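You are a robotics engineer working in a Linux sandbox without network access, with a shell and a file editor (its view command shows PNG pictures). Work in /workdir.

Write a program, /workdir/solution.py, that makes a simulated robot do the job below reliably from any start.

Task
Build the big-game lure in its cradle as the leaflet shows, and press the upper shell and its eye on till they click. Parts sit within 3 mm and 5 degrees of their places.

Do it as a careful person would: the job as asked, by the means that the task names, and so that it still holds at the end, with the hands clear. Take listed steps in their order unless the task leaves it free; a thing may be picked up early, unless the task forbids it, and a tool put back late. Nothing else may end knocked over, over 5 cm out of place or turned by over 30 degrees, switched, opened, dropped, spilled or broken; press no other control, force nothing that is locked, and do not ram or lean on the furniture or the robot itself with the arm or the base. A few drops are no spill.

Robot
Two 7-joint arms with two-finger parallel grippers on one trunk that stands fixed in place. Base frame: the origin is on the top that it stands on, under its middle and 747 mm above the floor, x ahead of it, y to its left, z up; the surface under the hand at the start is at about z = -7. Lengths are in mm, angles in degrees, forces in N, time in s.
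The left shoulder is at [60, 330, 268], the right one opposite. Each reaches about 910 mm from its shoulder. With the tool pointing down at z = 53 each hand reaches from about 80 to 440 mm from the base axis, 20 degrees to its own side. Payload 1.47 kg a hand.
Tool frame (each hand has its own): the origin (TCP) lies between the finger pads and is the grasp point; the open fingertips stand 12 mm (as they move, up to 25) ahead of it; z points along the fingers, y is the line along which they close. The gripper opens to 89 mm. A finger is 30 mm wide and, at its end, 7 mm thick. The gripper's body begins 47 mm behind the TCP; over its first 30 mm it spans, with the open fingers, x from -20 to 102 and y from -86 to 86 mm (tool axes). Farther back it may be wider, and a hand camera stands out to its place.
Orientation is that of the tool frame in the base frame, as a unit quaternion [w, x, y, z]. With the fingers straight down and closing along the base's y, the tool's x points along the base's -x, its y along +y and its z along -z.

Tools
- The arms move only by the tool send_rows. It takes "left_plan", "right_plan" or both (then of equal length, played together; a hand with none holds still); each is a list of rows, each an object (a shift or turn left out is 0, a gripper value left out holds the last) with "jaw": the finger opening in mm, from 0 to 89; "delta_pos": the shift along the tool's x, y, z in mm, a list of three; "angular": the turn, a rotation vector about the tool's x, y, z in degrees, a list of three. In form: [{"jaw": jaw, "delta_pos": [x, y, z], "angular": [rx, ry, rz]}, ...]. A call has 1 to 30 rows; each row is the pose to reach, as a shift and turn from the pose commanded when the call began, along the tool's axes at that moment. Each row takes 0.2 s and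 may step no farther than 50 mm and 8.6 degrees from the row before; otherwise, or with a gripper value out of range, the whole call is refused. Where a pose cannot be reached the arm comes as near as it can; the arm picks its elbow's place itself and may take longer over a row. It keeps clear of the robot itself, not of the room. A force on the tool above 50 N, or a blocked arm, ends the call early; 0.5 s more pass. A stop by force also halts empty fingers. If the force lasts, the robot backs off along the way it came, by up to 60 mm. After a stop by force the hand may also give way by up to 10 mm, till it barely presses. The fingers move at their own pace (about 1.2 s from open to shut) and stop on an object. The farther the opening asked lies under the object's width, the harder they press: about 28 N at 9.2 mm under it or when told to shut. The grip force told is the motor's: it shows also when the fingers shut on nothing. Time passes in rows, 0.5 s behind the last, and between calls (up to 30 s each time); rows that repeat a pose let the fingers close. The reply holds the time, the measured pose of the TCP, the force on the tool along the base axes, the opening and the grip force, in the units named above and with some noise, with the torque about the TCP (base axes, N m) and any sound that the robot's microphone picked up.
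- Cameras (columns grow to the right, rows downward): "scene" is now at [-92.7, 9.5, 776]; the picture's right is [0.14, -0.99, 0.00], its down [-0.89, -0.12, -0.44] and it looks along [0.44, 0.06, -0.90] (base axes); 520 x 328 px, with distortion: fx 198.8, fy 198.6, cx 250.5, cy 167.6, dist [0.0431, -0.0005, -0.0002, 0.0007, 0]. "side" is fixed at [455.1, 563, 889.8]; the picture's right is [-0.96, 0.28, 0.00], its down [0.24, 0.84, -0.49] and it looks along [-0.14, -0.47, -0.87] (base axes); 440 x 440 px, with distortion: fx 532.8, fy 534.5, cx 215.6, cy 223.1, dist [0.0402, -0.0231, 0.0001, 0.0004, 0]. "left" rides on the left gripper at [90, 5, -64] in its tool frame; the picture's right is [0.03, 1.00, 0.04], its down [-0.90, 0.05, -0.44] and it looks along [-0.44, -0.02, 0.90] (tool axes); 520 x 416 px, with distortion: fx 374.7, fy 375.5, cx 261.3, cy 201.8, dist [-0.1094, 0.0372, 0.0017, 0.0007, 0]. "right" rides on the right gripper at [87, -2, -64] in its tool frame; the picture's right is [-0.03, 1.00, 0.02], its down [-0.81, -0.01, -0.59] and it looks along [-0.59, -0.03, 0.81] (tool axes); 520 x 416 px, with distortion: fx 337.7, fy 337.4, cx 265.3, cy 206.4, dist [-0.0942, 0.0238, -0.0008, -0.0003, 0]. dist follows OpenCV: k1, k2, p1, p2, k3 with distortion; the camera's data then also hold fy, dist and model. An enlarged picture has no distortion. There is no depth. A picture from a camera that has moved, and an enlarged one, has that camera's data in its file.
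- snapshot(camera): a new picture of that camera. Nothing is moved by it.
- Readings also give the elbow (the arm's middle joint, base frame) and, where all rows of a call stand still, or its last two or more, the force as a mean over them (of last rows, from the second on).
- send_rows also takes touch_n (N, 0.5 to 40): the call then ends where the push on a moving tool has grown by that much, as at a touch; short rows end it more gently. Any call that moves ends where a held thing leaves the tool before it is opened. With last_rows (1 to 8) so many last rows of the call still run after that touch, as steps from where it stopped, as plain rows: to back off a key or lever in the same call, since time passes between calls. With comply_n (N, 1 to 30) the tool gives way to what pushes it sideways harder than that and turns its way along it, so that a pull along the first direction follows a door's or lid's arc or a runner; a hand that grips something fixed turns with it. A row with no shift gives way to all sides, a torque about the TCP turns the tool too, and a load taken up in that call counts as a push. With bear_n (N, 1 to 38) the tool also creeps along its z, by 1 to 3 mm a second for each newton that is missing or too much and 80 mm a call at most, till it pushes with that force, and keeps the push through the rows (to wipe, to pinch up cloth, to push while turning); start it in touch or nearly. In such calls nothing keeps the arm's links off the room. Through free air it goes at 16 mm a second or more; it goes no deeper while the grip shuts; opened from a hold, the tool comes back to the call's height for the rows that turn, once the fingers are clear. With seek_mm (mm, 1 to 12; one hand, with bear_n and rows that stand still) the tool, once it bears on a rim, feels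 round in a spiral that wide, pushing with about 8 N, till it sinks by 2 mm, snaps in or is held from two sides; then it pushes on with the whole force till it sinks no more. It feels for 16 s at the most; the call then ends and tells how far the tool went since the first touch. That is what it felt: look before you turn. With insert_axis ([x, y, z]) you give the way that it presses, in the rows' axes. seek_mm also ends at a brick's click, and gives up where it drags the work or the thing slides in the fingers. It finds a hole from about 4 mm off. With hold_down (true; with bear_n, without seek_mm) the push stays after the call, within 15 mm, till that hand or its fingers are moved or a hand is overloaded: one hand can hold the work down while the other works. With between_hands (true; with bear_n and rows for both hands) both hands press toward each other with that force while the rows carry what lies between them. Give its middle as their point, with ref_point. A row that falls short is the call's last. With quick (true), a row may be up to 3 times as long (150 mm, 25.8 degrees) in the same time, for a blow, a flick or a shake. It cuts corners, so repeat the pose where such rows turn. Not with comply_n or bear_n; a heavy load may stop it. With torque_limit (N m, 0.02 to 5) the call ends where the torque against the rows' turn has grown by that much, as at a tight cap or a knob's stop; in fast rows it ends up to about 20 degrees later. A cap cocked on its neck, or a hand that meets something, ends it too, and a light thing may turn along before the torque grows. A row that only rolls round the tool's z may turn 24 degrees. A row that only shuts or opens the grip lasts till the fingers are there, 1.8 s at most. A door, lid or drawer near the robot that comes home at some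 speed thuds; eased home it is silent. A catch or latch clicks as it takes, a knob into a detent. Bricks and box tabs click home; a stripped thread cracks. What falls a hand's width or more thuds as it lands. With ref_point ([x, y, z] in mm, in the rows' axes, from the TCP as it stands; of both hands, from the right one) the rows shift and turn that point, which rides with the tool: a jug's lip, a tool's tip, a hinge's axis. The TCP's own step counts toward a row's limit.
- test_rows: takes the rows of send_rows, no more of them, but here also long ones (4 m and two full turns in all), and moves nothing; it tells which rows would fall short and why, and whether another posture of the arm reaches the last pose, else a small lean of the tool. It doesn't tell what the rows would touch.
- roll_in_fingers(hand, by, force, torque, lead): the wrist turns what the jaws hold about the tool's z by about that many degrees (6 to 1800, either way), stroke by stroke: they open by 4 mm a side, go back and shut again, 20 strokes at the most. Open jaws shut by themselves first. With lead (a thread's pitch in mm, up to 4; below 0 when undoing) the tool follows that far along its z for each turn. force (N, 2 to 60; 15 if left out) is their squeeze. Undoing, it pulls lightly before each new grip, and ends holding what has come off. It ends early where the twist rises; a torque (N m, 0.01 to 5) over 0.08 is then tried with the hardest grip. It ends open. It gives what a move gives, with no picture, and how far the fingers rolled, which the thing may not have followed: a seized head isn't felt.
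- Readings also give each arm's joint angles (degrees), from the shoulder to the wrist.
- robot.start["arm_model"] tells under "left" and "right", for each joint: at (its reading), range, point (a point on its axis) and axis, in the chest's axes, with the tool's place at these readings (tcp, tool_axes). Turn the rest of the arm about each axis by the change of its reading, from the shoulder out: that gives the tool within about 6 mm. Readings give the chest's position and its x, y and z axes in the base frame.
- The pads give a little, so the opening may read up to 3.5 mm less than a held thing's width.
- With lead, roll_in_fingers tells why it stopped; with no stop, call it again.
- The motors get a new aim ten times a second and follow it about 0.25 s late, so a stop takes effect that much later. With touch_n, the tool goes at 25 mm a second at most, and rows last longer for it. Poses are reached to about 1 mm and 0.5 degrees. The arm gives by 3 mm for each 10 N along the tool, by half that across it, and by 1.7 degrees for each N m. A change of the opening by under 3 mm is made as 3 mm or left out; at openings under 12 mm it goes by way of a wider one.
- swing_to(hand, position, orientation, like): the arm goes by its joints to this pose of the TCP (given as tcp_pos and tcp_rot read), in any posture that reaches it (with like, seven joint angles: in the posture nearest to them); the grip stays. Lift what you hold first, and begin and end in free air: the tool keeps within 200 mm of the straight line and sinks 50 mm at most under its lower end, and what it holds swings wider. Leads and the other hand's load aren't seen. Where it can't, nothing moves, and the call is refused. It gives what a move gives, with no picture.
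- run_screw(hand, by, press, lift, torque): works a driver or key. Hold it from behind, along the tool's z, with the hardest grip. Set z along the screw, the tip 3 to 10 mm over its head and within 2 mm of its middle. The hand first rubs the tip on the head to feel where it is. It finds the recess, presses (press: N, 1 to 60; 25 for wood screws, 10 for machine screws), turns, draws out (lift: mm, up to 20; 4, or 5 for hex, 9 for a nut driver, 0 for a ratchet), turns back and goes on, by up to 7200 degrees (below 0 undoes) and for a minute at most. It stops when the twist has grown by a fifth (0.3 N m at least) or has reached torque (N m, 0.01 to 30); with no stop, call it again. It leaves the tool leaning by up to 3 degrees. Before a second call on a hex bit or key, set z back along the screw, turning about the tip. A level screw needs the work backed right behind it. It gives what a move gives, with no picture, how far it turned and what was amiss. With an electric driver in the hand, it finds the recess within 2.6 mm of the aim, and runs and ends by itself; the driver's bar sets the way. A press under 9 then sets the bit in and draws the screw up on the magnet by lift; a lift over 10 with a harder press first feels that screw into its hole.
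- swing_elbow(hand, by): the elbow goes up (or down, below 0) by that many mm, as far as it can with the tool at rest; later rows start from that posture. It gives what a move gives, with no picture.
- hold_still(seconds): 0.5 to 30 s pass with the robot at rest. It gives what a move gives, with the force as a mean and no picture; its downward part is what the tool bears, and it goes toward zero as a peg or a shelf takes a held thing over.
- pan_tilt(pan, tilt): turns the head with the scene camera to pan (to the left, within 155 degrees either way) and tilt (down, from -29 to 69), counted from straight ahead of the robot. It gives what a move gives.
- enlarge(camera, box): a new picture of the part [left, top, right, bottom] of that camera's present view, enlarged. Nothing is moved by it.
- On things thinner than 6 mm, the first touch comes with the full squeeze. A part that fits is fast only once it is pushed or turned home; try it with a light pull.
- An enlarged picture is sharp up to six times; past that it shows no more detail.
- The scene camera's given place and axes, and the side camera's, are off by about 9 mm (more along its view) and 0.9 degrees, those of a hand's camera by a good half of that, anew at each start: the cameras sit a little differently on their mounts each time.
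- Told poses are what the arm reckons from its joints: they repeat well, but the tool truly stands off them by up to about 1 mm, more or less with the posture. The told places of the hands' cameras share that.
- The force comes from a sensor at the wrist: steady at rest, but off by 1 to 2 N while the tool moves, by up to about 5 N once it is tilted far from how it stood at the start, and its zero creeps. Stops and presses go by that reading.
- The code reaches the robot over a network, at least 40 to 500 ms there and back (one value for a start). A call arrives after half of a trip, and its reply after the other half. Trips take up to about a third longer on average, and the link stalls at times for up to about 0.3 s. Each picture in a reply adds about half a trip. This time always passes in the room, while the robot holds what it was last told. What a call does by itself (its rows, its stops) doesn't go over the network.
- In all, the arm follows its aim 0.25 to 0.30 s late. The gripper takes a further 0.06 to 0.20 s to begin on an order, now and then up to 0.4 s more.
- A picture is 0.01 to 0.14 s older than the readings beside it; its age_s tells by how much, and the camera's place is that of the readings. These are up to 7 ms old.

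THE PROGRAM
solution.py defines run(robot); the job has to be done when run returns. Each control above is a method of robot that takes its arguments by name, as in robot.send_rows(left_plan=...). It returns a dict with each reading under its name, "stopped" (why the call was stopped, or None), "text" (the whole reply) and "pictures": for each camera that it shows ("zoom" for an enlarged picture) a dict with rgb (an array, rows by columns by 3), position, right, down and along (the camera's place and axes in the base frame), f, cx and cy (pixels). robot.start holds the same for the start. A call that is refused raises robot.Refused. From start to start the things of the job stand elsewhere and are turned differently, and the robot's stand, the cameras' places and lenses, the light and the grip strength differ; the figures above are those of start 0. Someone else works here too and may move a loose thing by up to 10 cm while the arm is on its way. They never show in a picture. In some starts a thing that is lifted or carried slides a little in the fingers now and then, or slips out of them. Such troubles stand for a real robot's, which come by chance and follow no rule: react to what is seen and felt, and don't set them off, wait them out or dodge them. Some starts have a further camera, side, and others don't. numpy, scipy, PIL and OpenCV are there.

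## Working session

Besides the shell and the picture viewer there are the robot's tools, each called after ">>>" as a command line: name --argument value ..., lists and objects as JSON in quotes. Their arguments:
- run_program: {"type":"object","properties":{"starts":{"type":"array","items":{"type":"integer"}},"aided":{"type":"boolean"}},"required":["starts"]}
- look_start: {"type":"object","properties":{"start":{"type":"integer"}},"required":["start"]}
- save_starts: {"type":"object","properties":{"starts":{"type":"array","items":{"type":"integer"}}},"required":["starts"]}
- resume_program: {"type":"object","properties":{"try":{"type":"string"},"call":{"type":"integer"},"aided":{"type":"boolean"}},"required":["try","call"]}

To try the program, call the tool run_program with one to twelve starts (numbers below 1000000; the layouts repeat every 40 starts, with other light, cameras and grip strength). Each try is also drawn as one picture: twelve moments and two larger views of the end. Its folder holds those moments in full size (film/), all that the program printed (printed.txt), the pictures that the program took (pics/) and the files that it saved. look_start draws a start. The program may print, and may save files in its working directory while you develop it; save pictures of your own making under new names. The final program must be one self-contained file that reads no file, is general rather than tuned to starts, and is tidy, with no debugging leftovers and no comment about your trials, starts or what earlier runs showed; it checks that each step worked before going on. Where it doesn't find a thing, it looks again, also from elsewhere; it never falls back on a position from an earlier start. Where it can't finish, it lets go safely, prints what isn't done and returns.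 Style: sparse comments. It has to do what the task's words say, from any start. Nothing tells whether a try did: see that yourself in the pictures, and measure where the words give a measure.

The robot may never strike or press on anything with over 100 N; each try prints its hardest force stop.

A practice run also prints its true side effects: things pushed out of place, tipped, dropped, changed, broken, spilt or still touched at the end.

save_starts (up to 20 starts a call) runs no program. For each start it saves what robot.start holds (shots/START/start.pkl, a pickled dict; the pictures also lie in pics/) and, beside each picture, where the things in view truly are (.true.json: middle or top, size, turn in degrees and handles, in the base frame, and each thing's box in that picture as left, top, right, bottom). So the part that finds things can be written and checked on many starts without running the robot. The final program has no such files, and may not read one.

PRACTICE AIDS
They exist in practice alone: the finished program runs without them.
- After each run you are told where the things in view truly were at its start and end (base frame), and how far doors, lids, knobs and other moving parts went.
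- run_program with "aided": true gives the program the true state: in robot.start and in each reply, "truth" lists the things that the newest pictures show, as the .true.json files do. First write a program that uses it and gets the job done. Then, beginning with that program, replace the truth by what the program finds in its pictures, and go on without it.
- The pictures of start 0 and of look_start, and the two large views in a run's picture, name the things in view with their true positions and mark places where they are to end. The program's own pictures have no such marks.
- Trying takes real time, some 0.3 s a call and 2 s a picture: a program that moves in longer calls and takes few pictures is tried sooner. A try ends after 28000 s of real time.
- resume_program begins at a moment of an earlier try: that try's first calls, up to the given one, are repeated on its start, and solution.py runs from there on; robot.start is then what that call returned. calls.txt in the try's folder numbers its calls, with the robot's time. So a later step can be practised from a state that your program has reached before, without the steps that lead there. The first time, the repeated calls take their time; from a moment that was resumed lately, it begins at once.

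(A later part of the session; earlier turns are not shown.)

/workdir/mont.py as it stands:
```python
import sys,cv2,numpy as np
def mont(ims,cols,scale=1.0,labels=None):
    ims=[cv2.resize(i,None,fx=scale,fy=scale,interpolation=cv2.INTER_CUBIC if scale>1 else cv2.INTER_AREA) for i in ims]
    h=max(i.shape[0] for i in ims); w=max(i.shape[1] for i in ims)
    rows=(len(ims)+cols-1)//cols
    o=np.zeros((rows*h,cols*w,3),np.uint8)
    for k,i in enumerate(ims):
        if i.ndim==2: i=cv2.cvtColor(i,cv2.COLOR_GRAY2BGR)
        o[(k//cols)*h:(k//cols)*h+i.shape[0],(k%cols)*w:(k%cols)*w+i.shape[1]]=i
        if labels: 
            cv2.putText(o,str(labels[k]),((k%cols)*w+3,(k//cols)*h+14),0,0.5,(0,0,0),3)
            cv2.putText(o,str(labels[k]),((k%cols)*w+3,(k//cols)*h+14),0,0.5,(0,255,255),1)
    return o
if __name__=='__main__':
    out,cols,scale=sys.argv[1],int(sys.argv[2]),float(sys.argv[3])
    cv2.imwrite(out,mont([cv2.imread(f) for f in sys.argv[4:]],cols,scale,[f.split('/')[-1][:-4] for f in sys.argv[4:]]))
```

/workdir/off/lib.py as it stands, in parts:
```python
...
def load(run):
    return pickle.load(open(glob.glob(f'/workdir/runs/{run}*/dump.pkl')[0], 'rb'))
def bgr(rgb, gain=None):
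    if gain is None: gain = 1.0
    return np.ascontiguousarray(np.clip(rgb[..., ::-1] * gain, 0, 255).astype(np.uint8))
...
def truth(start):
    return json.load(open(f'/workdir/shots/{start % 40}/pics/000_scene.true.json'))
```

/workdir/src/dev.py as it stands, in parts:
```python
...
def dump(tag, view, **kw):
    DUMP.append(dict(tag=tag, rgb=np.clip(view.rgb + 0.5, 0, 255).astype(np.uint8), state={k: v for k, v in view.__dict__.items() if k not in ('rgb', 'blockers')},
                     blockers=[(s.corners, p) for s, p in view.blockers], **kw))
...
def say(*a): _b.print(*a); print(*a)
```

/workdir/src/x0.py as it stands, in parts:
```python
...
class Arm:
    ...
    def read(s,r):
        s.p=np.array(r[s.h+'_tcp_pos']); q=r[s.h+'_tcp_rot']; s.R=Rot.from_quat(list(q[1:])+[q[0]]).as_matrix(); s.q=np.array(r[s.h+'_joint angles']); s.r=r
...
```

>>> run_program --starts '[25,4,12,28,31,2,9,0]' --aided true

```text
start 25: the program crashed; ended at 109 s after 89 calls; force stops 0; side effects: none; picture: runs/009_start25/film.png
truly, at the start (base frame, mm): lure cradle middle [254.0, -244.0, 8.0], turned -97.0 degrees; lower lure shell middle [336.0, 63.0, 13.0], turned -84.0 degrees; brass weight middle [322.0, -500.0, -2.0], turned 76.0 degrees; brass weight middle [270.0, -423.0, 5.0], turned -110.0 degrees; brass weight middle [210.0, -476.0, 13.0], turned -82.0 degrees; lure rattle middle [308.0, -444.0, 13.0], turned 71.0 degrees; lure rattle middle [224.0, -452.0, 16.0], turned 108.0 degrees; hook hanger middle [207.0, -622.0, 12.0], turned -43.0 degrees; hook hanger middle [229.0, -509.0, 12.0], turned 119.0 degrees; hook hanger middle [133.0, -535.0, 12.0], turned 84.0 degrees; diving lip middle [279.0, -581.0, 17.0], turned -110.0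 degrees; upper lure shell middle [243.0, 96.0, 10.0], turned -101.0 degrees; lure eye middle [142.0, -601.0, 11.0], turned -100.0 degrees; folded orange t-shirt middle [-23.0, -767.0, 22.0], turned -96.0 degrees; folded orange t-shirt middle [-13.0, -764.0, 1.0], turned -98.0 degrees; orange t-shirt middle [249.0, -812.0, 23.0], its own corners (two of the hem, then the upper outer ends) [[244.0, -891.0, -8.0], [244.0, -818.0, -8.0], [353.0, -774.0, -8.0], [166.0, -857.0, -8.0]], the middle of its top edge [281.0, -731.0, -4.0], 21% lying open
truly, at the end (base frame, mm): lure cradle middle [254.0, -244.0, 8.0], turned -97.0 degrees; lower lure shell middle [336.0, 63.0, 13.0], turned -84.0 degrees; brass weight middle [322.0, -500.0, -2.0], turned 76.0 degrees; brass weight middle [270.0, -423.0, 5.0], turned -110.0 degrees; brass weight middle [210.0, -476.0, 13.0], turned -82.0 degrees; lure rattle middle [308.0, -444.0, 13.0], turned 71.0 degrees; lure rattle middle [224.0, -452.0, 16.0], turned 108.0 degrees; hook hanger middle [207.0, -622.0, 12.0], turned -43.0 degrees; hook hanger middle [229.0, -509.0, 12.0], turned 119.0 degrees; hook hanger middle [133.0, -535.0, 12.0], turned 84.0 degrees; diving lip middle [279.0, -581.0, 17.0], turned -110.0 degrees; upper lure shell middle [243.0, 96.0, 10.0], turned -101.0 degrees; lure eye middle [142.0, -601.0, 11.0], turned -100.0 degrees; lure body board middle [282.0, 82.0, -5.0], turned -101.0 degrees; lure leaflet middle [509.0, -326.0, 123.0], turned -97.0 degrees; lure fittings board middle [212.0, -530.0, 0.0], turned -100.0 degrees
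Traceback (most recent call last):
  File "solution.py", line 755, in run
    try: run1(robot)
         ~~~~^^^^^^^
  File "solution.py", line 778, in run1
    arm.follow(j.route(arm, arm.pose, j.park_pose(arm))); print('parked', arm.joints)
    ~~~~~~~~~~^^^^^^^^^^^^^^^^^^^^^^^^^^^^^^^^^^^^^^^^^^
  File "solution.py", line 607, in follow
    raise Trouble(f"the {self.side} arm did not arrive ({reply['stopped'] or 'out of reach'})")
<run_path>.Trouble: the left arm did not arrive (stopped in row 4 (left hand): the arm was blocked (forearm on something outside); the commanded pose is now the measured one)

start 4: the program crashed; ended at 58 s after 45 calls; force stops 0; side effects: none; picture: runs/009_start4/film.png
truly, at the start (base frame, mm): lure cradle middle [266.0, -196.0, 15.0], turned 105.0 degrees; lower lure shell middle [164.0, 161.0, 19.0], turned 126.0 degrees; brass weight middle [425.0, -451.0, 20.0], turned -44.0 degrees; brass weight middle [309.0, -407.0, 20.0], turned -106.0 degrees; brass weight middle [311.0, -368.0, 20.0], turned -100.0 degrees; lure rattle middle [395.0, -356.0, 20.0], turned 33.0 degrees; lure rattle middle [350.0, -392.0, 23.0], turned 167.0 degrees; hook hanger middle [436.0, -526.0, 19.0], turned 9.0 degrees; hook hanger middle [269.0, -489.0, 11.0], turned 108.0 degrees; hook hanger middle [375.0, -454.0, 19.0], turned -168.0 degrees; diving lip middle [408.0, -515.0, 24.0], turned -85.0 degrees; upper lure shell middle [319.0, 118.0, 18.0], turned 96.0 degrees; lure eye middle [324.0, -542.0, 18.0], turned -79.0 degrees; lure leaflet middle [581.0, -129.0, 131.0], turned -85.0 degrees; lure fittings board middle [359.0, -455.0, 7.0], turned -79.0 degrees; orange t-shirt middle [463.0, -728.0, 30.0], its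 own corners (two of the hem, then the upper outer ends) [[479.0, -805.0, -1.0], [459.0, -735.0, -1.0], [552.0, -664.0, -1.0], [395.0, -793.0, -1.0]], the middle of its top edge [472.0, -642.0, 3.0], 21% lying open
truly, at the end (base frame, mm): lure cradle middle [266.0, -196.0, 15.0], turned 105.0 degrees; lower lure shell middle [164.0, 161.0, 19.0], turned 126.0 degrees; brass weight middle [425.0, -451.0, 20.0], turned -44.0 degrees; brass weight middle [309.0, -407.0, 20.0], turned -106.0 degrees; brass weight middle [311.0, -368.0, 20.0], turned -100.0 degrees; lure rattle middle [395.0, -356.0, 20.0], turned 33.0 degrees; lure rattle middle [350.0, -392.0, 23.0], turned 167.0 degrees; hook hanger middle [436.0, -526.0, 19.0], turned 9.0 degrees; hook hanger middle [269.0, -489.0, 11.0], turned 108.0 degrees; hook hanger middle [375.0, -454.0, 19.0], turned -168.0 degrees; diving lip middle [408.0, -515.0, 24.0], turned -85.0 degrees; upper lure shell middle [319.0, 118.0, 18.0], turned 96.0 degrees; lure eye middle [324.0, -542.0, 18.0], turned -79.0 degrees; lure fittings board middle [359.0, -455.0, 7.0], turned -79.0 degrees; lure body board middle [265.0, 112.0, 2.0], turned -84.0 degrees; lure leaflet middle [581.0, -129.0, 131.0], turned -85.0 degrees
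Traceback (most recent call last):
  File "solution.py", line 755, in run
    try: run1(robot)
         ~~~~^^^^^^^
  File "solution.py", line 768, in run1
    j.calibrate(arm, sig)
    ~~~~~~~~~~~^^^^^^^^^^
  File "solution.py", line 691, in calibrate
    arm.raise_elbow()
    ~~~~~~~~~~~~~~~^^
  File "solution.py", line 630, in raise_elbow
    self.swing(self.pose)
    ~~~~~~~~~~^^^^^^^^^^^
  File "solution.py", line 622, in swing
    r = self.note(self.robot.swing_to(hand=self.side, position=pose[:3, 3].tolist(), orientation=[w, x, y, z],
                  ~~~~~~~~~~~~~~~~~~~^^^^^^^^^^^^^^^^^^^^^^^^^^^^^^^^^^^^^^^^^^^^^^^^^^^^^^^^^^^^^^^^^^^^^^^^^
Refused: it found no way there; nothing moved

start 12: the program ran to its end; ended at 96 s after 86 calls; force stops 0; side effects: none; picture: runs/009_start12/film.png
truly, at the start (base frame, mm): lure cradle middle [269.0, -56.0, 13.0], turned -6.0 degrees; lower lure shell middle [308.0, 345.0, 19.0], turned -92.0 degrees; brass weight middle [290.0, -233.0, 18.0], turned -147.0 degrees; brass weight middle [246.0, -261.0, 18.0], turned 17.0 degrees; brass weight middle [272.0, -290.0, 18.0], turned 154.0 degrees; lure rattle middle [239.0, -320.0, 19.0], turned -98.0 degrees; lure rattle middle [268.0, -204.0, 18.0], turned -161.0 degrees; hook hanger middle [207.0, -275.0, 8.0], turned -105.0 degrees; hook hanger middle [371.0, -311.0, 20.0], turned 25.0 degrees; hook hanger middle [294.0, -334.0, 17.0], turned 62.0 degrees; diving lip middle [341.0, -349.0, 22.0], turned -69.0 degrees; upper lure shell middle [212.0, 279.0, 17.0], turned -92.0 degrees; lure eye middle [260.0, -375.0, 17.0], turned -85.0 degrees; lure leaflet middle [540.0, -18.0, 129.0], turned -86.0 degrees; lure fittings board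 middle [307.0, -293.0, 6.0], turned -85.0 degrees; orange t-shirt middle [398.0, -565.0, 28.0], its own corners (two of the hem, then the upper outer ends) [[410.0, -643.0, -2.0], [394.0, -572.0, -2.0], [491.0, -506.0, -3.0], [327.0, -627.0, -3.0]], the middle of its top edge [412.0, -480.0, 1.0], 21% lying open
truly, at the end (base frame, mm): lure cradle middle [269.0, -56.0, 13.0], turned -6.0 degrees; lower lure shell middle [308.0, 345.0, 19.0], turned -92.0 degrees; brass weight middle [290.0, -233.0, 18.0], turned -147.0 degrees; brass weight middle [246.0, -261.0, 18.0], turned 17.0 degrees; brass weight middle [272.0, -290.0, 18.0], turned 154.0 degrees; lure rattle middle [239.0, -320.0, 19.0], turned -98.0 degrees; lure rattle middle [268.0, -204.0, 18.0], turned -161.0 degrees; hook hanger middle [207.0, -275.0, 8.0], turned -105.0 degrees; hook hanger middle [371.0, -311.0, 20.0], turned 25.0 degrees; hook hanger middle [294.0, -334.0, 17.0], turned 62.0 degrees; diving lip middle [341.0, -349.0, 22.0], turned -69.0 degrees; upper lure shell middle [212.0, 279.0, 17.0], turned -92.0 degrees; lure eye middle [260.0, -375.0, 17.0], turned -85.0 degrees; lure body board middle [244.0, 268.0, 1.0], turned -86.0 degrees; orange t-shirt middle [398.0, -565.0, 28.0], its own corners (two of the hem, then the upper outer ends) [[410.0, -643.0, -2.0], [394.0, -572.0, -2.0], [491.0, -506.0, -3.0], [327.0, -627.0, -3.0]], the middle of its top edge [412.0, -480.0, 1.0], 21% lying open; lure fittings board middle [307.0, -293.0, 6.0], turned -85.0 degrees

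start 28: the program ran to its end; ended at 94 s after 84 calls; force stops 0; side effects: none; picture: runs/009_start28/film.png
truly, at the start (base frame, mm): lure cradle middle [281.0, -13.0, 9.0], turned -153.0 degrees; lower lure shell middle [206.0, 325.0, 15.0], turned 87.0 degrees; brass weight middle [263.0, -141.0, 6.0], turned 30.0 degrees; brass weight middle [335.0, -229.0, 14.0], turned -134.0 degrees; brass weight middle [335.0, -182.0, 14.0], turned 160.0 degrees; lure rattle middle [373.0, -167.0, 14.0], turned 79.0 degrees; lure rattle middle [299.0, -135.0, 6.0], turned -73.0 degrees; hook hanger middle [340.0, -286.0, 13.0], turned 130.0 degrees; hook hanger middle [372.0, -120.0, 5.0], turned 60.0 degrees; hook hanger middle [335.0, -352.0, 5.0], turned -127.0 degrees; diving lip middle [378.0, -286.0, 18.0], turned -83.0 degrees; upper lure shell middle [330.0, 323.0, 13.0], turned 39.0 degrees; lure eye middle [275.0, -324.0, 12.0], turned -83.0 degrees; orange t-shirt middle [430.0, -512.0, 24.0], its own corners (two of the hem, then the upper outer ends) [[445.0, -590.0, -6.0], [426.0, -520.0, -6.0], [521.0, -451.0, -7.0], [361.0, -577.0, -7.0]], the middle of its top edge [441.0, -427.0, -3.0], 21% lying open; lure leaflet middle [583.0, 67.0, 125.0], turned -86.0 degrees; folded orange t-shirt middle [155.0, -536.0, 24.0], turned -81.0 degrees
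truly, at the end (base frame, mm): lure cradle middle [281.0, -13.0, 9.0], turned -153.0 degrees; lower lure shell middle [206.0, 325.0, 15.0], turned 87.0 degrees; brass weight middle [263.0, -141.0, 6.0], turned 30.0 degrees; brass weight middle [335.0, -229.0, 14.0], turned -134.0 degrees; brass weight middle [335.0, -182.0, 14.0], turned 160.0 degrees; lure rattle middle [373.0, -167.0, 14.0], turned 79.0 degrees; lure rattle middle [299.0, -135.0, 6.0], turned -73.0 degrees; hook hanger middle [340.0, -286.0, 13.0], turned 130.0 degrees; hook hanger middle [372.0, -120.0, 5.0], turned 60.0 degrees; hook hanger middle [335.0, -352.0, 5.0], turned -127.0 degrees; diving lip middle [378.0, -286.0, 18.0], turned -83.0 degrees; upper lure shell middle [330.0, 323.0, 13.0], turned 39.0 degrees; lure eye middle [275.0, -324.0, 12.0], turned -83.0 degrees; lure body board middle [244.0, 321.0, -3.0], turned -78.0 degrees; orange t-shirt middle [430.0, -512.0, 24.0], its own corners (two of the hem, then the upper outer ends) [[445.0, -590.0, -6.0], [426.0, -520.0, -6.0], [521.0, -451.0, -7.0], [361.0, -577.0, -7.0]], the middle of its top edge [441.0, -427.0, -3.0], 21% lying open; folded orange t-shirt middle [155.0, -536.0, 24.0], turned -81.0 degrees

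start 31: the program ran to its end; ended at 132 s after 90 calls; force stops 0; side effects: none; picture: runs/009_start31/film.png
truly, at the start (base frame, mm): lure cradle middle [226.0, -94.0, 11.0], turned 157.0 degrees; lower lure shell middle [247.0, 195.0, 16.0], turned 83.0 degrees; brass weight middle [245.0, -376.0, 18.0], turned 64.0 degrees; brass weight middle [177.0, -236.0, 8.0], turned 175.0 degrees; brass weight middle [311.0, -264.0, 18.0], turned -169.0 degrees; lure rattle middle [279.0, -313.0, 18.0], turned -34.0 degrees; lure rattle middle [159.0, -293.0, 18.0], turned -125.0 degrees; hook hanger middle [243.0, -308.0, 17.0], turned 172.0 degrees; hook hanger middle [243.0, -337.0, 17.0], turned 134.0 degrees; hook hanger middle [215.0, -424.0, 17.0], turned 44.0 degrees; diving lip middle [277.0, -410.0, 22.0], turned -97.0 degrees; upper lure shell middle [317.0, 143.0, 15.0], turned 70.0 degrees; lure eye middle [160.0, -423.0, 18.0], turned -97.0 degrees; lure leaflet middle [563.0, 8.0, 129.0], turned -113.0 degrees; folded orange t-shirt middle [-28.0, -576.0, 27.0], turned -100.0 degrees; orange t-shirt middle [240.0, -639.0, 28.0], its own corners (two of the hem, then the upper outer ends) [[230.0, -717.0, -3.0], [235.0, -645.0, -3.0], [346.0, -609.0, -3.0], [155.0, -678.0, -3.0]], the middle of its top edge [278.0, -561.0, 1.0], 21% lying open
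truly, at the end (base frame, mm): lure cradle middle [226.0, -94.0, 11.0], turned 157.0 degrees; lower lure shell middle [247.0, 195.0, 16.0], turned 83.0 degrees; brass weight middle [245.0, -376.0, 18.0], turned 64.0 degrees; brass weight middle [177.0, -236.0, 8.0], turned 175.0 degrees; brass weight middle [311.0, -264.0, 18.0], turned -169.0 degrees; lure rattle middle [279.0, -313.0, 18.0], turned -34.0 degrees; lure rattle middle [159.0, -293.0, 18.0], turned -125.0 degrees; hook hanger middle [243.0, -308.0, 17.0], turned 172.0 degrees; hook hanger middle [243.0, -337.0, 17.0], turned 134.0 degrees; hook hanger middle [215.0, -424.0, 17.0], turned 44.0 degrees; diving lip middle [277.0, -410.0, 22.0], turned -97.0 degrees; upper lure shell middle [317.0, 143.0, 15.0], turned 70.0 degrees; lure eye middle [160.0, -423.0, 18.0], turned -97.0 degrees; lure fittings board middle [225.0, -353.0, 6.0], turned -97.0 degrees; lure body board middle [296.0, 215.0, 0.0], turned -97.0 degrees; orange t-shirt middle [240.0, -639.0, 28.0], its own corners (two of the hem, then the upper outer ends) [[230.0, -717.0, -3.0], [235.0, -645.0, -3.0], [346.0, -609.0, -3.0], [155.0, -678.0, -3.0]], the middle of its top edge [278.0, -561.0, 1.0], 21% lying open

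start 2: the program ran to its end; ended at 91 s after 84 calls; force stops 0; side effects: none; picture: runs/009_start2/film.png
truly, at the start (base frame, mm): lure cradle middle [278.0, 3.0, 12.0], turned -102.0 degrees; lower lure shell middle [241.0, 323.0, 18.0], turned 99.0 degrees; brass weight middle [206.0, -177.0, 19.0], turned -58.0 degrees; brass weight middle [293.0, -200.0, 19.0], turned 12.0 degrees; brass weight middle [265.0, -197.0, 19.0], turned -142.0 degrees; lure rattle middle [199.0, -227.0, 19.0], turned -66.0 degrees; lure rattle middle [251.0, -384.0, 19.0], turned -149.0 degrees; hook hanger middle [269.0, -302.0, 17.0], turned 66.0 degrees; hook hanger middle [321.0, -376.0, 17.0], turned -93.0 degrees; hook hanger middle [216.0, -371.0, 17.0], turned 23.0 degrees; diving lip middle [300.0, -351.0, 22.0], turned -100.0 degrees; upper lure shell middle [387.0, 385.0, 14.0], turned 109.0 degrees; lure eye middle [186.0, -361.0, 18.0], turned -100.0 degrees; lure leaflet middle [567.0, 61.0, 130.0], turned -101.0 degrees; orange t-shirt middle [287.0, -575.0, 29.0], its own corners (two of the hem, then the upper outer ends) [[285.0, -654.0, -2.0], [282.0, -582.0, -2.0], [389.0, -535.0, -2.0], [206.0, -623.0, -2.0]], the middle of its top edge [316.0, -494.0, 2.0], 21% lying open; lure fittings board middle [255.0, -287.0, 7.0], turned -100.0 degrees
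truly, at the end (base frame, mm): lure cradle middle [278.0, 3.0, 12.0], turned -102.0 degrees; lower lure shell middle [241.0, 323.0, 18.0], turned 99.0 degrees; brass weight middle [206.0, -177.0, 19.0], turned -58.0 degrees; brass weight middle [293.0, -200.0, 19.0], turned 12.0 degrees; brass weight middle [265.0, -197.0, 19.0], turned -142.0 degrees; lure rattle middle [199.0, -227.0, 19.0], turned -66.0 degrees; lure rattle middle [251.0, -384.0, 19.0], turned -149.0 degrees; hook hanger middle [269.0, -302.0, 17.0], turned 66.0 degrees; hook hanger middle [321.0, -376.0, 17.0], turned -93.0 degrees; hook hanger middle [216.0, -371.0, 17.0], turned 23.0 degrees; diving lip middle [300.0, -351.0, 22.0], turned -100.0 degrees; upper lure shell middle [387.0, 385.0, 14.0], turned 109.0 degrees; lure eye middle [186.0, -361.0, 18.0], turned -100.0 degrees; lure body board middle [307.0, 327.0, 2.0], turned -75.0 degrees; orange t-shirt middle [287.0, -575.0, 29.0], its own corners (two of the hem, then the upper outer ends) [[285.0, -654.0, -2.0], [282.0, -582.0, -2.0], [389.0, -535.0, -2.0], [206.0, -623.0, -2.0]], the middle of its top edge [316.0, -494.0, 2.0], 21% lying open; lure fittings board middle [255.0, -287.0, 7.0], turned -100.0 degrees

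start 9: the program ran to its end; ended at 100 s after 88 calls; force stops 0; side effects: none; picture: runs/009_start9/film.png
truly, at the start (base frame, mm): lure cradle middle [264.0, -46.0, 14.0], turned -161.0 degrees; lower lure shell middle [167.0, 154.0, 19.0], turned -82.0 degrees; brass weight middle [413.0, -264.0, 11.0], turned 178.0 degrees; brass weight middle [252.0, -320.0, 11.0], turned -67.0 degrees; brass weight middle [287.0, -326.0, 20.0], turned -90.0 degrees; lure rattle middle [379.0, -207.0, 11.0], turned 93.0 degrees; lure rattle middle [330.0, -383.0, 20.0], turned 16.0 degrees; hook hanger middle [427.0, -337.0, 19.0], turned -1.0 degrees; hook hanger middle [370.0, -363.0, 19.0], turned -155.0 degrees; hook hanger middle [339.0, -295.0, 19.0], turned 143.0 degrees; diving lip middle [415.0, -361.0, 24.0], turned -72.0 degrees; upper lure shell middle [291.0, 256.0, 17.0], turned 109.0 degrees; lure eye middle [310.0, -415.0, 19.0], turned 94.0 degrees; lure leaflet middle [561.0, 66.0, 132.0], turned -75.0 degrees; orange t-shirt middle [463.0, -588.0, 31.0], its own corners (two of the hem, then the upper outer ends) [[482.0, -665.0, 1.0], [460.0, -596.0, 1.0], [550.0, -522.0, 0.0], [397.0, -656.0, 0.0]], the middle of its top edge [469.0, -502.0, 4.0], 21% lying open; lure fittings board middle [343.0, -331.0, 9.0], turned -76.0 degrees
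truly, at the end (base frame, mm): lure cradle middle [264.0, -46.0, 14.0], turned -161.0 degrees; lower lure shell middle [167.0, 154.0, 19.0], turned -82.0 degrees; brass weight middle [413.0, -264.0, 11.0], turned 178.0 degrees; brass weight middle [252.0, -320.0, 11.0], turned -67.0 degrees; brass weight middle [287.0, -326.0, 20.0], turned -90.0 degrees; lure rattle middle [379.0, -207.0, 11.0], turned 93.0 degrees; lure rattle middle [330.0, -383.0, 20.0], turned 16.0 degrees; hook hanger middle [427.0, -337.0, 19.0], turned -1.0 degrees; hook hanger middle [370.0, -363.0, 19.0], turned -155.0 degrees; hook hanger middle [339.0, -295.0, 19.0], turned 143.0 degrees; diving lip middle [415.0, -361.0, 24.0], turned -72.0 degrees; upper lure shell middle [291.0, 256.0, 17.0], turned 109.0 degrees; lure eye middle [310.0, -415.0, 19.0], turned 94.0 degrees; lure body board middle [236.0, 242.0, 3.0], turned -76.0 degrees; lure fittings board middle [343.0, -331.0, 9.0], turned -76.0 degrees; folded orange t-shirt middle [189.0, -627.0, 30.0], turned -78.0 degrees

start 0: the program ran to its end; ended at 121 s after 86 calls; force stops 0; side effects: none; picture: runs/009_start0/film.png
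truly, at the start (base frame, mm): lure cradle middle [272.0, 32.0, 9.0], turned 127.0 degrees; lower lure shell middle [301.0, 335.0, 14.0], turned -110.0 degrees; brass weight middle [215.0, -185.0, 6.0], turned -118.0 degrees; brass weight middle [266.0, -243.0, 14.0], turned 98.0 degrees; brass weight middle [205.0, -342.0, 6.0], turned 151.0 degrees; lure rattle middle [340.0, -188.0, 14.0], turned 70.0 degrees; lure rattle middle [317.0, -127.0, 1.0], turned -20.0 degrees; hook hanger middle [394.0, -166.0, 13.0], turned 52.0 degrees; hook hanger middle [306.0, -249.0, 13.0], turned -52.0 degrees; hook hanger middle [212.0, -146.0, 4.0], turned -166.0 degrees; diving lip middle [373.0, -306.0, 18.0], turned -91.0 degrees; upper lure shell middle [402.0, 282.0, 12.0], turned -109.0 degrees; lure eye middle [248.0, -320.0, 13.0], turned -97.0 degrees; lure leaflet middle [580.0, 99.0, 125.0], turned -102.0 degrees; lure fittings board middle [310.0, -254.0, 2.0], turned -97.0 degrees; orange t-shirt middle [345.0, -545.0, 25.0], its own corners (two of the hem, then the upper outer ends) [[344.0, -624.0, -6.0], [340.0, -552.0, -6.0], [447.0, -504.0, -6.0], [264.0, -594.0, -6.0]], the middle of its top edge [374.0, -464.0, -2.0], 21% lying open
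truly, at the end (base frame, mm): lure cradle middle [272.0, 32.0, 9.0], turned 127.0 degrees; lower lure shell middle [301.0, 335.0, 14.0], turned -110.0 degrees; brass weight middle [215.0, -185.0, 6.0], turned -118.0 degrees; brass weight middle [266.0, -243.0, 14.0], turned 98.0 degrees; brass weight middle [205.0, -342.0, 6.0], turned 151.0 degrees; lure rattle middle [340.0, -188.0, 14.0], turned 70.0 degrees; lure rattle middle [317.0, -127.0, 1.0], turned -20.0 degrees; hook hanger middle [394.0, -166.0, 13.0], turned 52.0 degrees; hook hanger middle [306.0, -249.0, 13.0], turned -52.0 degrees; hook hanger middle [212.0, -146.0, 4.0], turned -166.0 degrees; diving lip middle [373.0, -306.0, 18.0], turned -91.0 degrees; upper lure shell middle [402.0, 282.0, 12.0], turned -109.0 degrees; lure eye middle [248.0, -320.0, 13.0], turned -97.0 degrees; orange t-shirt middle [345.0, -545.0, 25.0], its own corners (two of the hem, then the upper outer ends) [[344.0, -624.0, -6.0], [340.0, -552.0, -6.0], [447.0, -504.0, -6.0], [264.0, -594.0, -6.0]], the middle of its top edge [374.0, -464.0, -2.0], 21% lying open; lure body board middle [369.0, 294.0, -3.0], turned -93.0 degrees; lure fittings board middle [310.0, -254.0, 2.0], turned -97.0 degrees
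```

```bash
cd /workdir; cat runs/009_start25/log.txt | cut -c1-330; for d in runs/009_*; do echo $d; grep -E "^cradle|^calibrated|^cal |^time|^leaflet" $d/log.txt | sed -E 's/([0-9]\.[0-9]{2})[0-9]+/\1/g'; done
```

```text
swung [ -0. -25.  -0. 140.   0.  83.  -0.] [ -0. -49.   0. 146.   0.  83.  -0.] 4.7
swung [-23. -25.   0. 140.  -0.  81. -23.] [-22. -44.   0. 144.  -0.  81. -22.] 9.2
[ -0.1 -48.9   0.1 145.8   0.1  83.   -0.2] [-22.3 -44.4   0.  143.5  -0.2  80.7 -22.2]
cradle [ 269.09 -241.12   15.  ] -96.50981784450953 0.9209669005227216 true [ 262.54 -245.05   12.  ] -97.0 289.0
leaflet [ 428.96 -274.08   -5.  ] -6.000000000000001 0.5634068 []
elbow [  1. -52.  18. 164.  17.  62. -18.] 24.0
swung [ 20. -25.   0. 140.   1.  60.  -3.] [ 20. -49.   0. 164.   1.  60.  -4.] 25.4
elbow [  61.  -44.  -31.  132.   -5.  100. -124.] 33.9
swung [  14.  -25.    0.  140.   10.  101. -148.] [  24.  -36.   -7.  132.    8.  100. -144.] 35.6
elbow [ 18. -47.  25. 172.  10.  54. -94.] 40.1
swung [ 39. -25.   0. 140. -12.  54. -76.] [ 50. -44. -12. 171. -22.  57. -68.] 41.8
elbow [ 25. -82. -17. 164. -14.  93. 139.] 54.1
swung [ -6. -25.   0. 140.   5.  91. 113.] [ -8. -78.   2. 165.   6.  91. 110.] 55.7
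calibrated [ 2.95  0.07 -1.17] [0.19 0.26 0.05] [ 263.39 -245.98   11.62] -96.59273054126528 288.8904960191812 0.5311031938706944
elbow [ 25. -23. -48. 125. -18.  72. -15.] 61.9
swung [-31. -25.   0. 140.   0.  69. -31.] [-30. -15.  -1. 125.  -0.  69. -31.] 63.9
survey [ 300.   -521.12   -9.78] 0.0 0 0 [-29.8 -14.8  -1.1 125.4  -0.1  69.1 -30.9]
parked [-26.3 -44.    2.9 143.1   1.9  81.1 -24.6]
elbow [ 44.  42.  38.  77. -27.  66.  14.] 74.6
swung [ 70. -25.  -0. 140.   0.  62.  -0.] [69. 36.  2. 78. -1. 62.  1.] 76.2
elbow [ 29.  36.  35. 102.  14.  45. -93.] 95.3
swung [  58.  -25.   -0.  140.   39.   52. -108.] [  58.   31.    1.  100.   38.   52. -107.] 97.0
TEST 2 left hand would fall short: row 2 (row 2: the arm would meet the other arm; short by 87.0 mm and 39.0 degrees; no clear posture reaches the last pose from here)
skip -140 0.0
calibrated [ -4.79  -0.17 -10.53] [-0.24 -0.26  0.37] [ 263.4  -245.63   11.08] -96.78785974760359 288.8963933446081 0.3165748036417815
survey [290.    38.88 -10.32] 0.0 0 0 [ 58.7  -1.8 -19.4 114.6  -0.5  67.3  39.5]
runs/009_start0
cradle [265.49  20.55  15.  ] 126.50 0.96 true [265.13  26.82  13.  ] 127.0 265.0
leaflet [483.62 105.72  -5.  ] -12.0 0.6 [(array([486.1 , 118.96, 125.  ]), -12.0)]
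calibrated [-1.78  1.76  5.7 ] [ 0.17 -0.27 -0.26] [265.7   26.98  13.8 ] 126.85 265.33 0.21
calibrated [-0.02 -4.41  2.95] [-0.43  0.47  0.11] [265.06  26.69  12.86] 127.22 265.21 0.29
time 112.22
runs/009_start12
cradle [276.8  -31.21  15.  ] -5.73 0.95 true [269.9  -47.45  17.  ] -6.0 276.0
leaflet [454.81 -13.18  -5.  ] 4.0 0.6 [(array([444.23, -24.7 , 129.  ]), 4.0)]
calibrated [-4.93  1.66  5.76] [-0.53  0.1   0.26] [270.76 -48.21  17.08] -6.23 275.05 0.41
calibrated [ 6.77 -0.13  1.  ] [ 0.17 -0.52  0.45] [270.38 -48.59  16.93] -6.09 275.16 0.42
time 99.44
runs/009_start2
cradle [300.76  -2.82  15.  ] -102.19 0.97 true [286.41   1.21  16.  ] -102.0 256.0
leaflet [489.12  73.88  -5.  ] -12.0 0.6 [(array([472.76,  79.32, 130.  ]), -11.0)]
calibrated [ 1.03 -4.86  0.96] [-0.37  0.11  0.03] [286.17   1.32  17.34] -101.69 256.10 0.36
calibrated [  2.89   1.76 -13.89] [ 0.36 -0.08  0.52] [285.41   1.59  16.34] -101.93 255.95 0.27
time 93.71
runs/009_start25
cradle [ 269.09 -241.12   15.  ] -96.50 0.92 true [ 262.54 -245.05   12.  ] -97.0 289.0
leaflet [ 428.96 -274.08   -5.  ] -6.00 0.56 []
calibrated [ 2.95  0.07 -1.17] [0.19 0.26 0.05] [ 263.39 -245.98   11.62] -96.59 288.89 0.53
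calibrated [ -4.79  -0.17 -10.53] [-0.24 -0.26  0.37] [ 263.4  -245.63   11.08] -96.78 288.89 0.31
runs/009_start28
cradle [289.95 -15.25  15.  ] -152.55 0.97 true [284.9  -20.66  13.  ] -153.0 283.0
leaflet [493.82  59.71  -5.  ] 4.0 0.6 [(array([487.23,  60.3 , 125.  ]), 4.0)]
calibrated [-4.57  0.85  6.71] [-0.27  0.   -0.2 ] [284.4  -20.32  13.76] -152.51 282.69 0.26
calibrated [ -6.66  -4.42 -13.28] [-0.59  0.65  0.03] [284.41 -20.53  13.56] -152.62 282.72 0.25
time 96.37
runs/009_start31
cradle [222.67 -98.32  15.  ] 157.53 0.96 true [ 222.64 -101.92   15.  ] 157.0 252.0
leaflet [473.83  44.49  -5.  ] -24.00 0.6 [(array([474.63,  45.51, 129.  ]), -23.0)]
calibrated [4.18 0.37 3.79] [-0.07  0.36  0.16] [ 223.2  -101.07   14.99] 157.42 251.90 0.20
calibrated [ 4.18 -1.14  3.81] [-0.37 -0.09 -0.06] [ 223.4  -100.79   15.29] 157.51 251.90 0.33
time 123.26
runs/009_start4
cradle [ 262.5  -219.11   15.  ] 105.82 0.96 true [ 257.69 -198.23   19.  ] 105.0 286.0
leaflet [ 491.91 -171.79   -5.  ] 6.00 0.6 [(array([ 485.37, -137.37,  131.  ]), 5.0)]
runs/009_start9
cradle [269.82 -58.55  15.  ] -160.75 0.96 true [266.8  -54.13  18.  ] -161.0 251.0
leaflet [479.16  25.72  -5.  ] 14.0 0.6 [(array([468.27,  41.15, 132.  ]), 15.0)]
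calibrated [4.31 1.22 4.15] [ 0.23  0.25 -0.14] [266.47 -52.81  18.01] -160.64 250.84 0.21
calibrated [-4.11 -2.06 -8.58] [-0.04  0.15  0.57] [266.18 -53.04  18.11] -160.54 250.82 0.29
time 102.88
```

```bash
cd /workdir
cat > /tmp/a.py <<'E'
exec(open('/workdir/off/lib.py').read())
ims=[]; L=[]; lab=[]
for s in (25,12,28,31,2,9,0):
    D=load(f'009_start{s}/'[:-1]+'*'*0) if 0 else pickle.load(open(f'runs/009_start{s}/dump.pkl','rb'))
    ims += [bgr(d['rgb'])[150:950,250:1250] for d in D if d['tag']=='survey'][:1]; lab.append(s)
for s in (25,4,12,28,31,2,9,0):
    D=pickle.load(open(f'runs/009_start{s}/dump.pkl','rb'))
    L += [bgr(d['rgb']) for d in D if d['tag']=='leaflet']
cv2.imwrite('v/b.png', mont(ims[:6], 3, 0.64, lab))
cv2.imwrite('v/a.png', mont(L, 4, 0.48))
E
python3 /tmp/a.py
```

```text
(no output)
```

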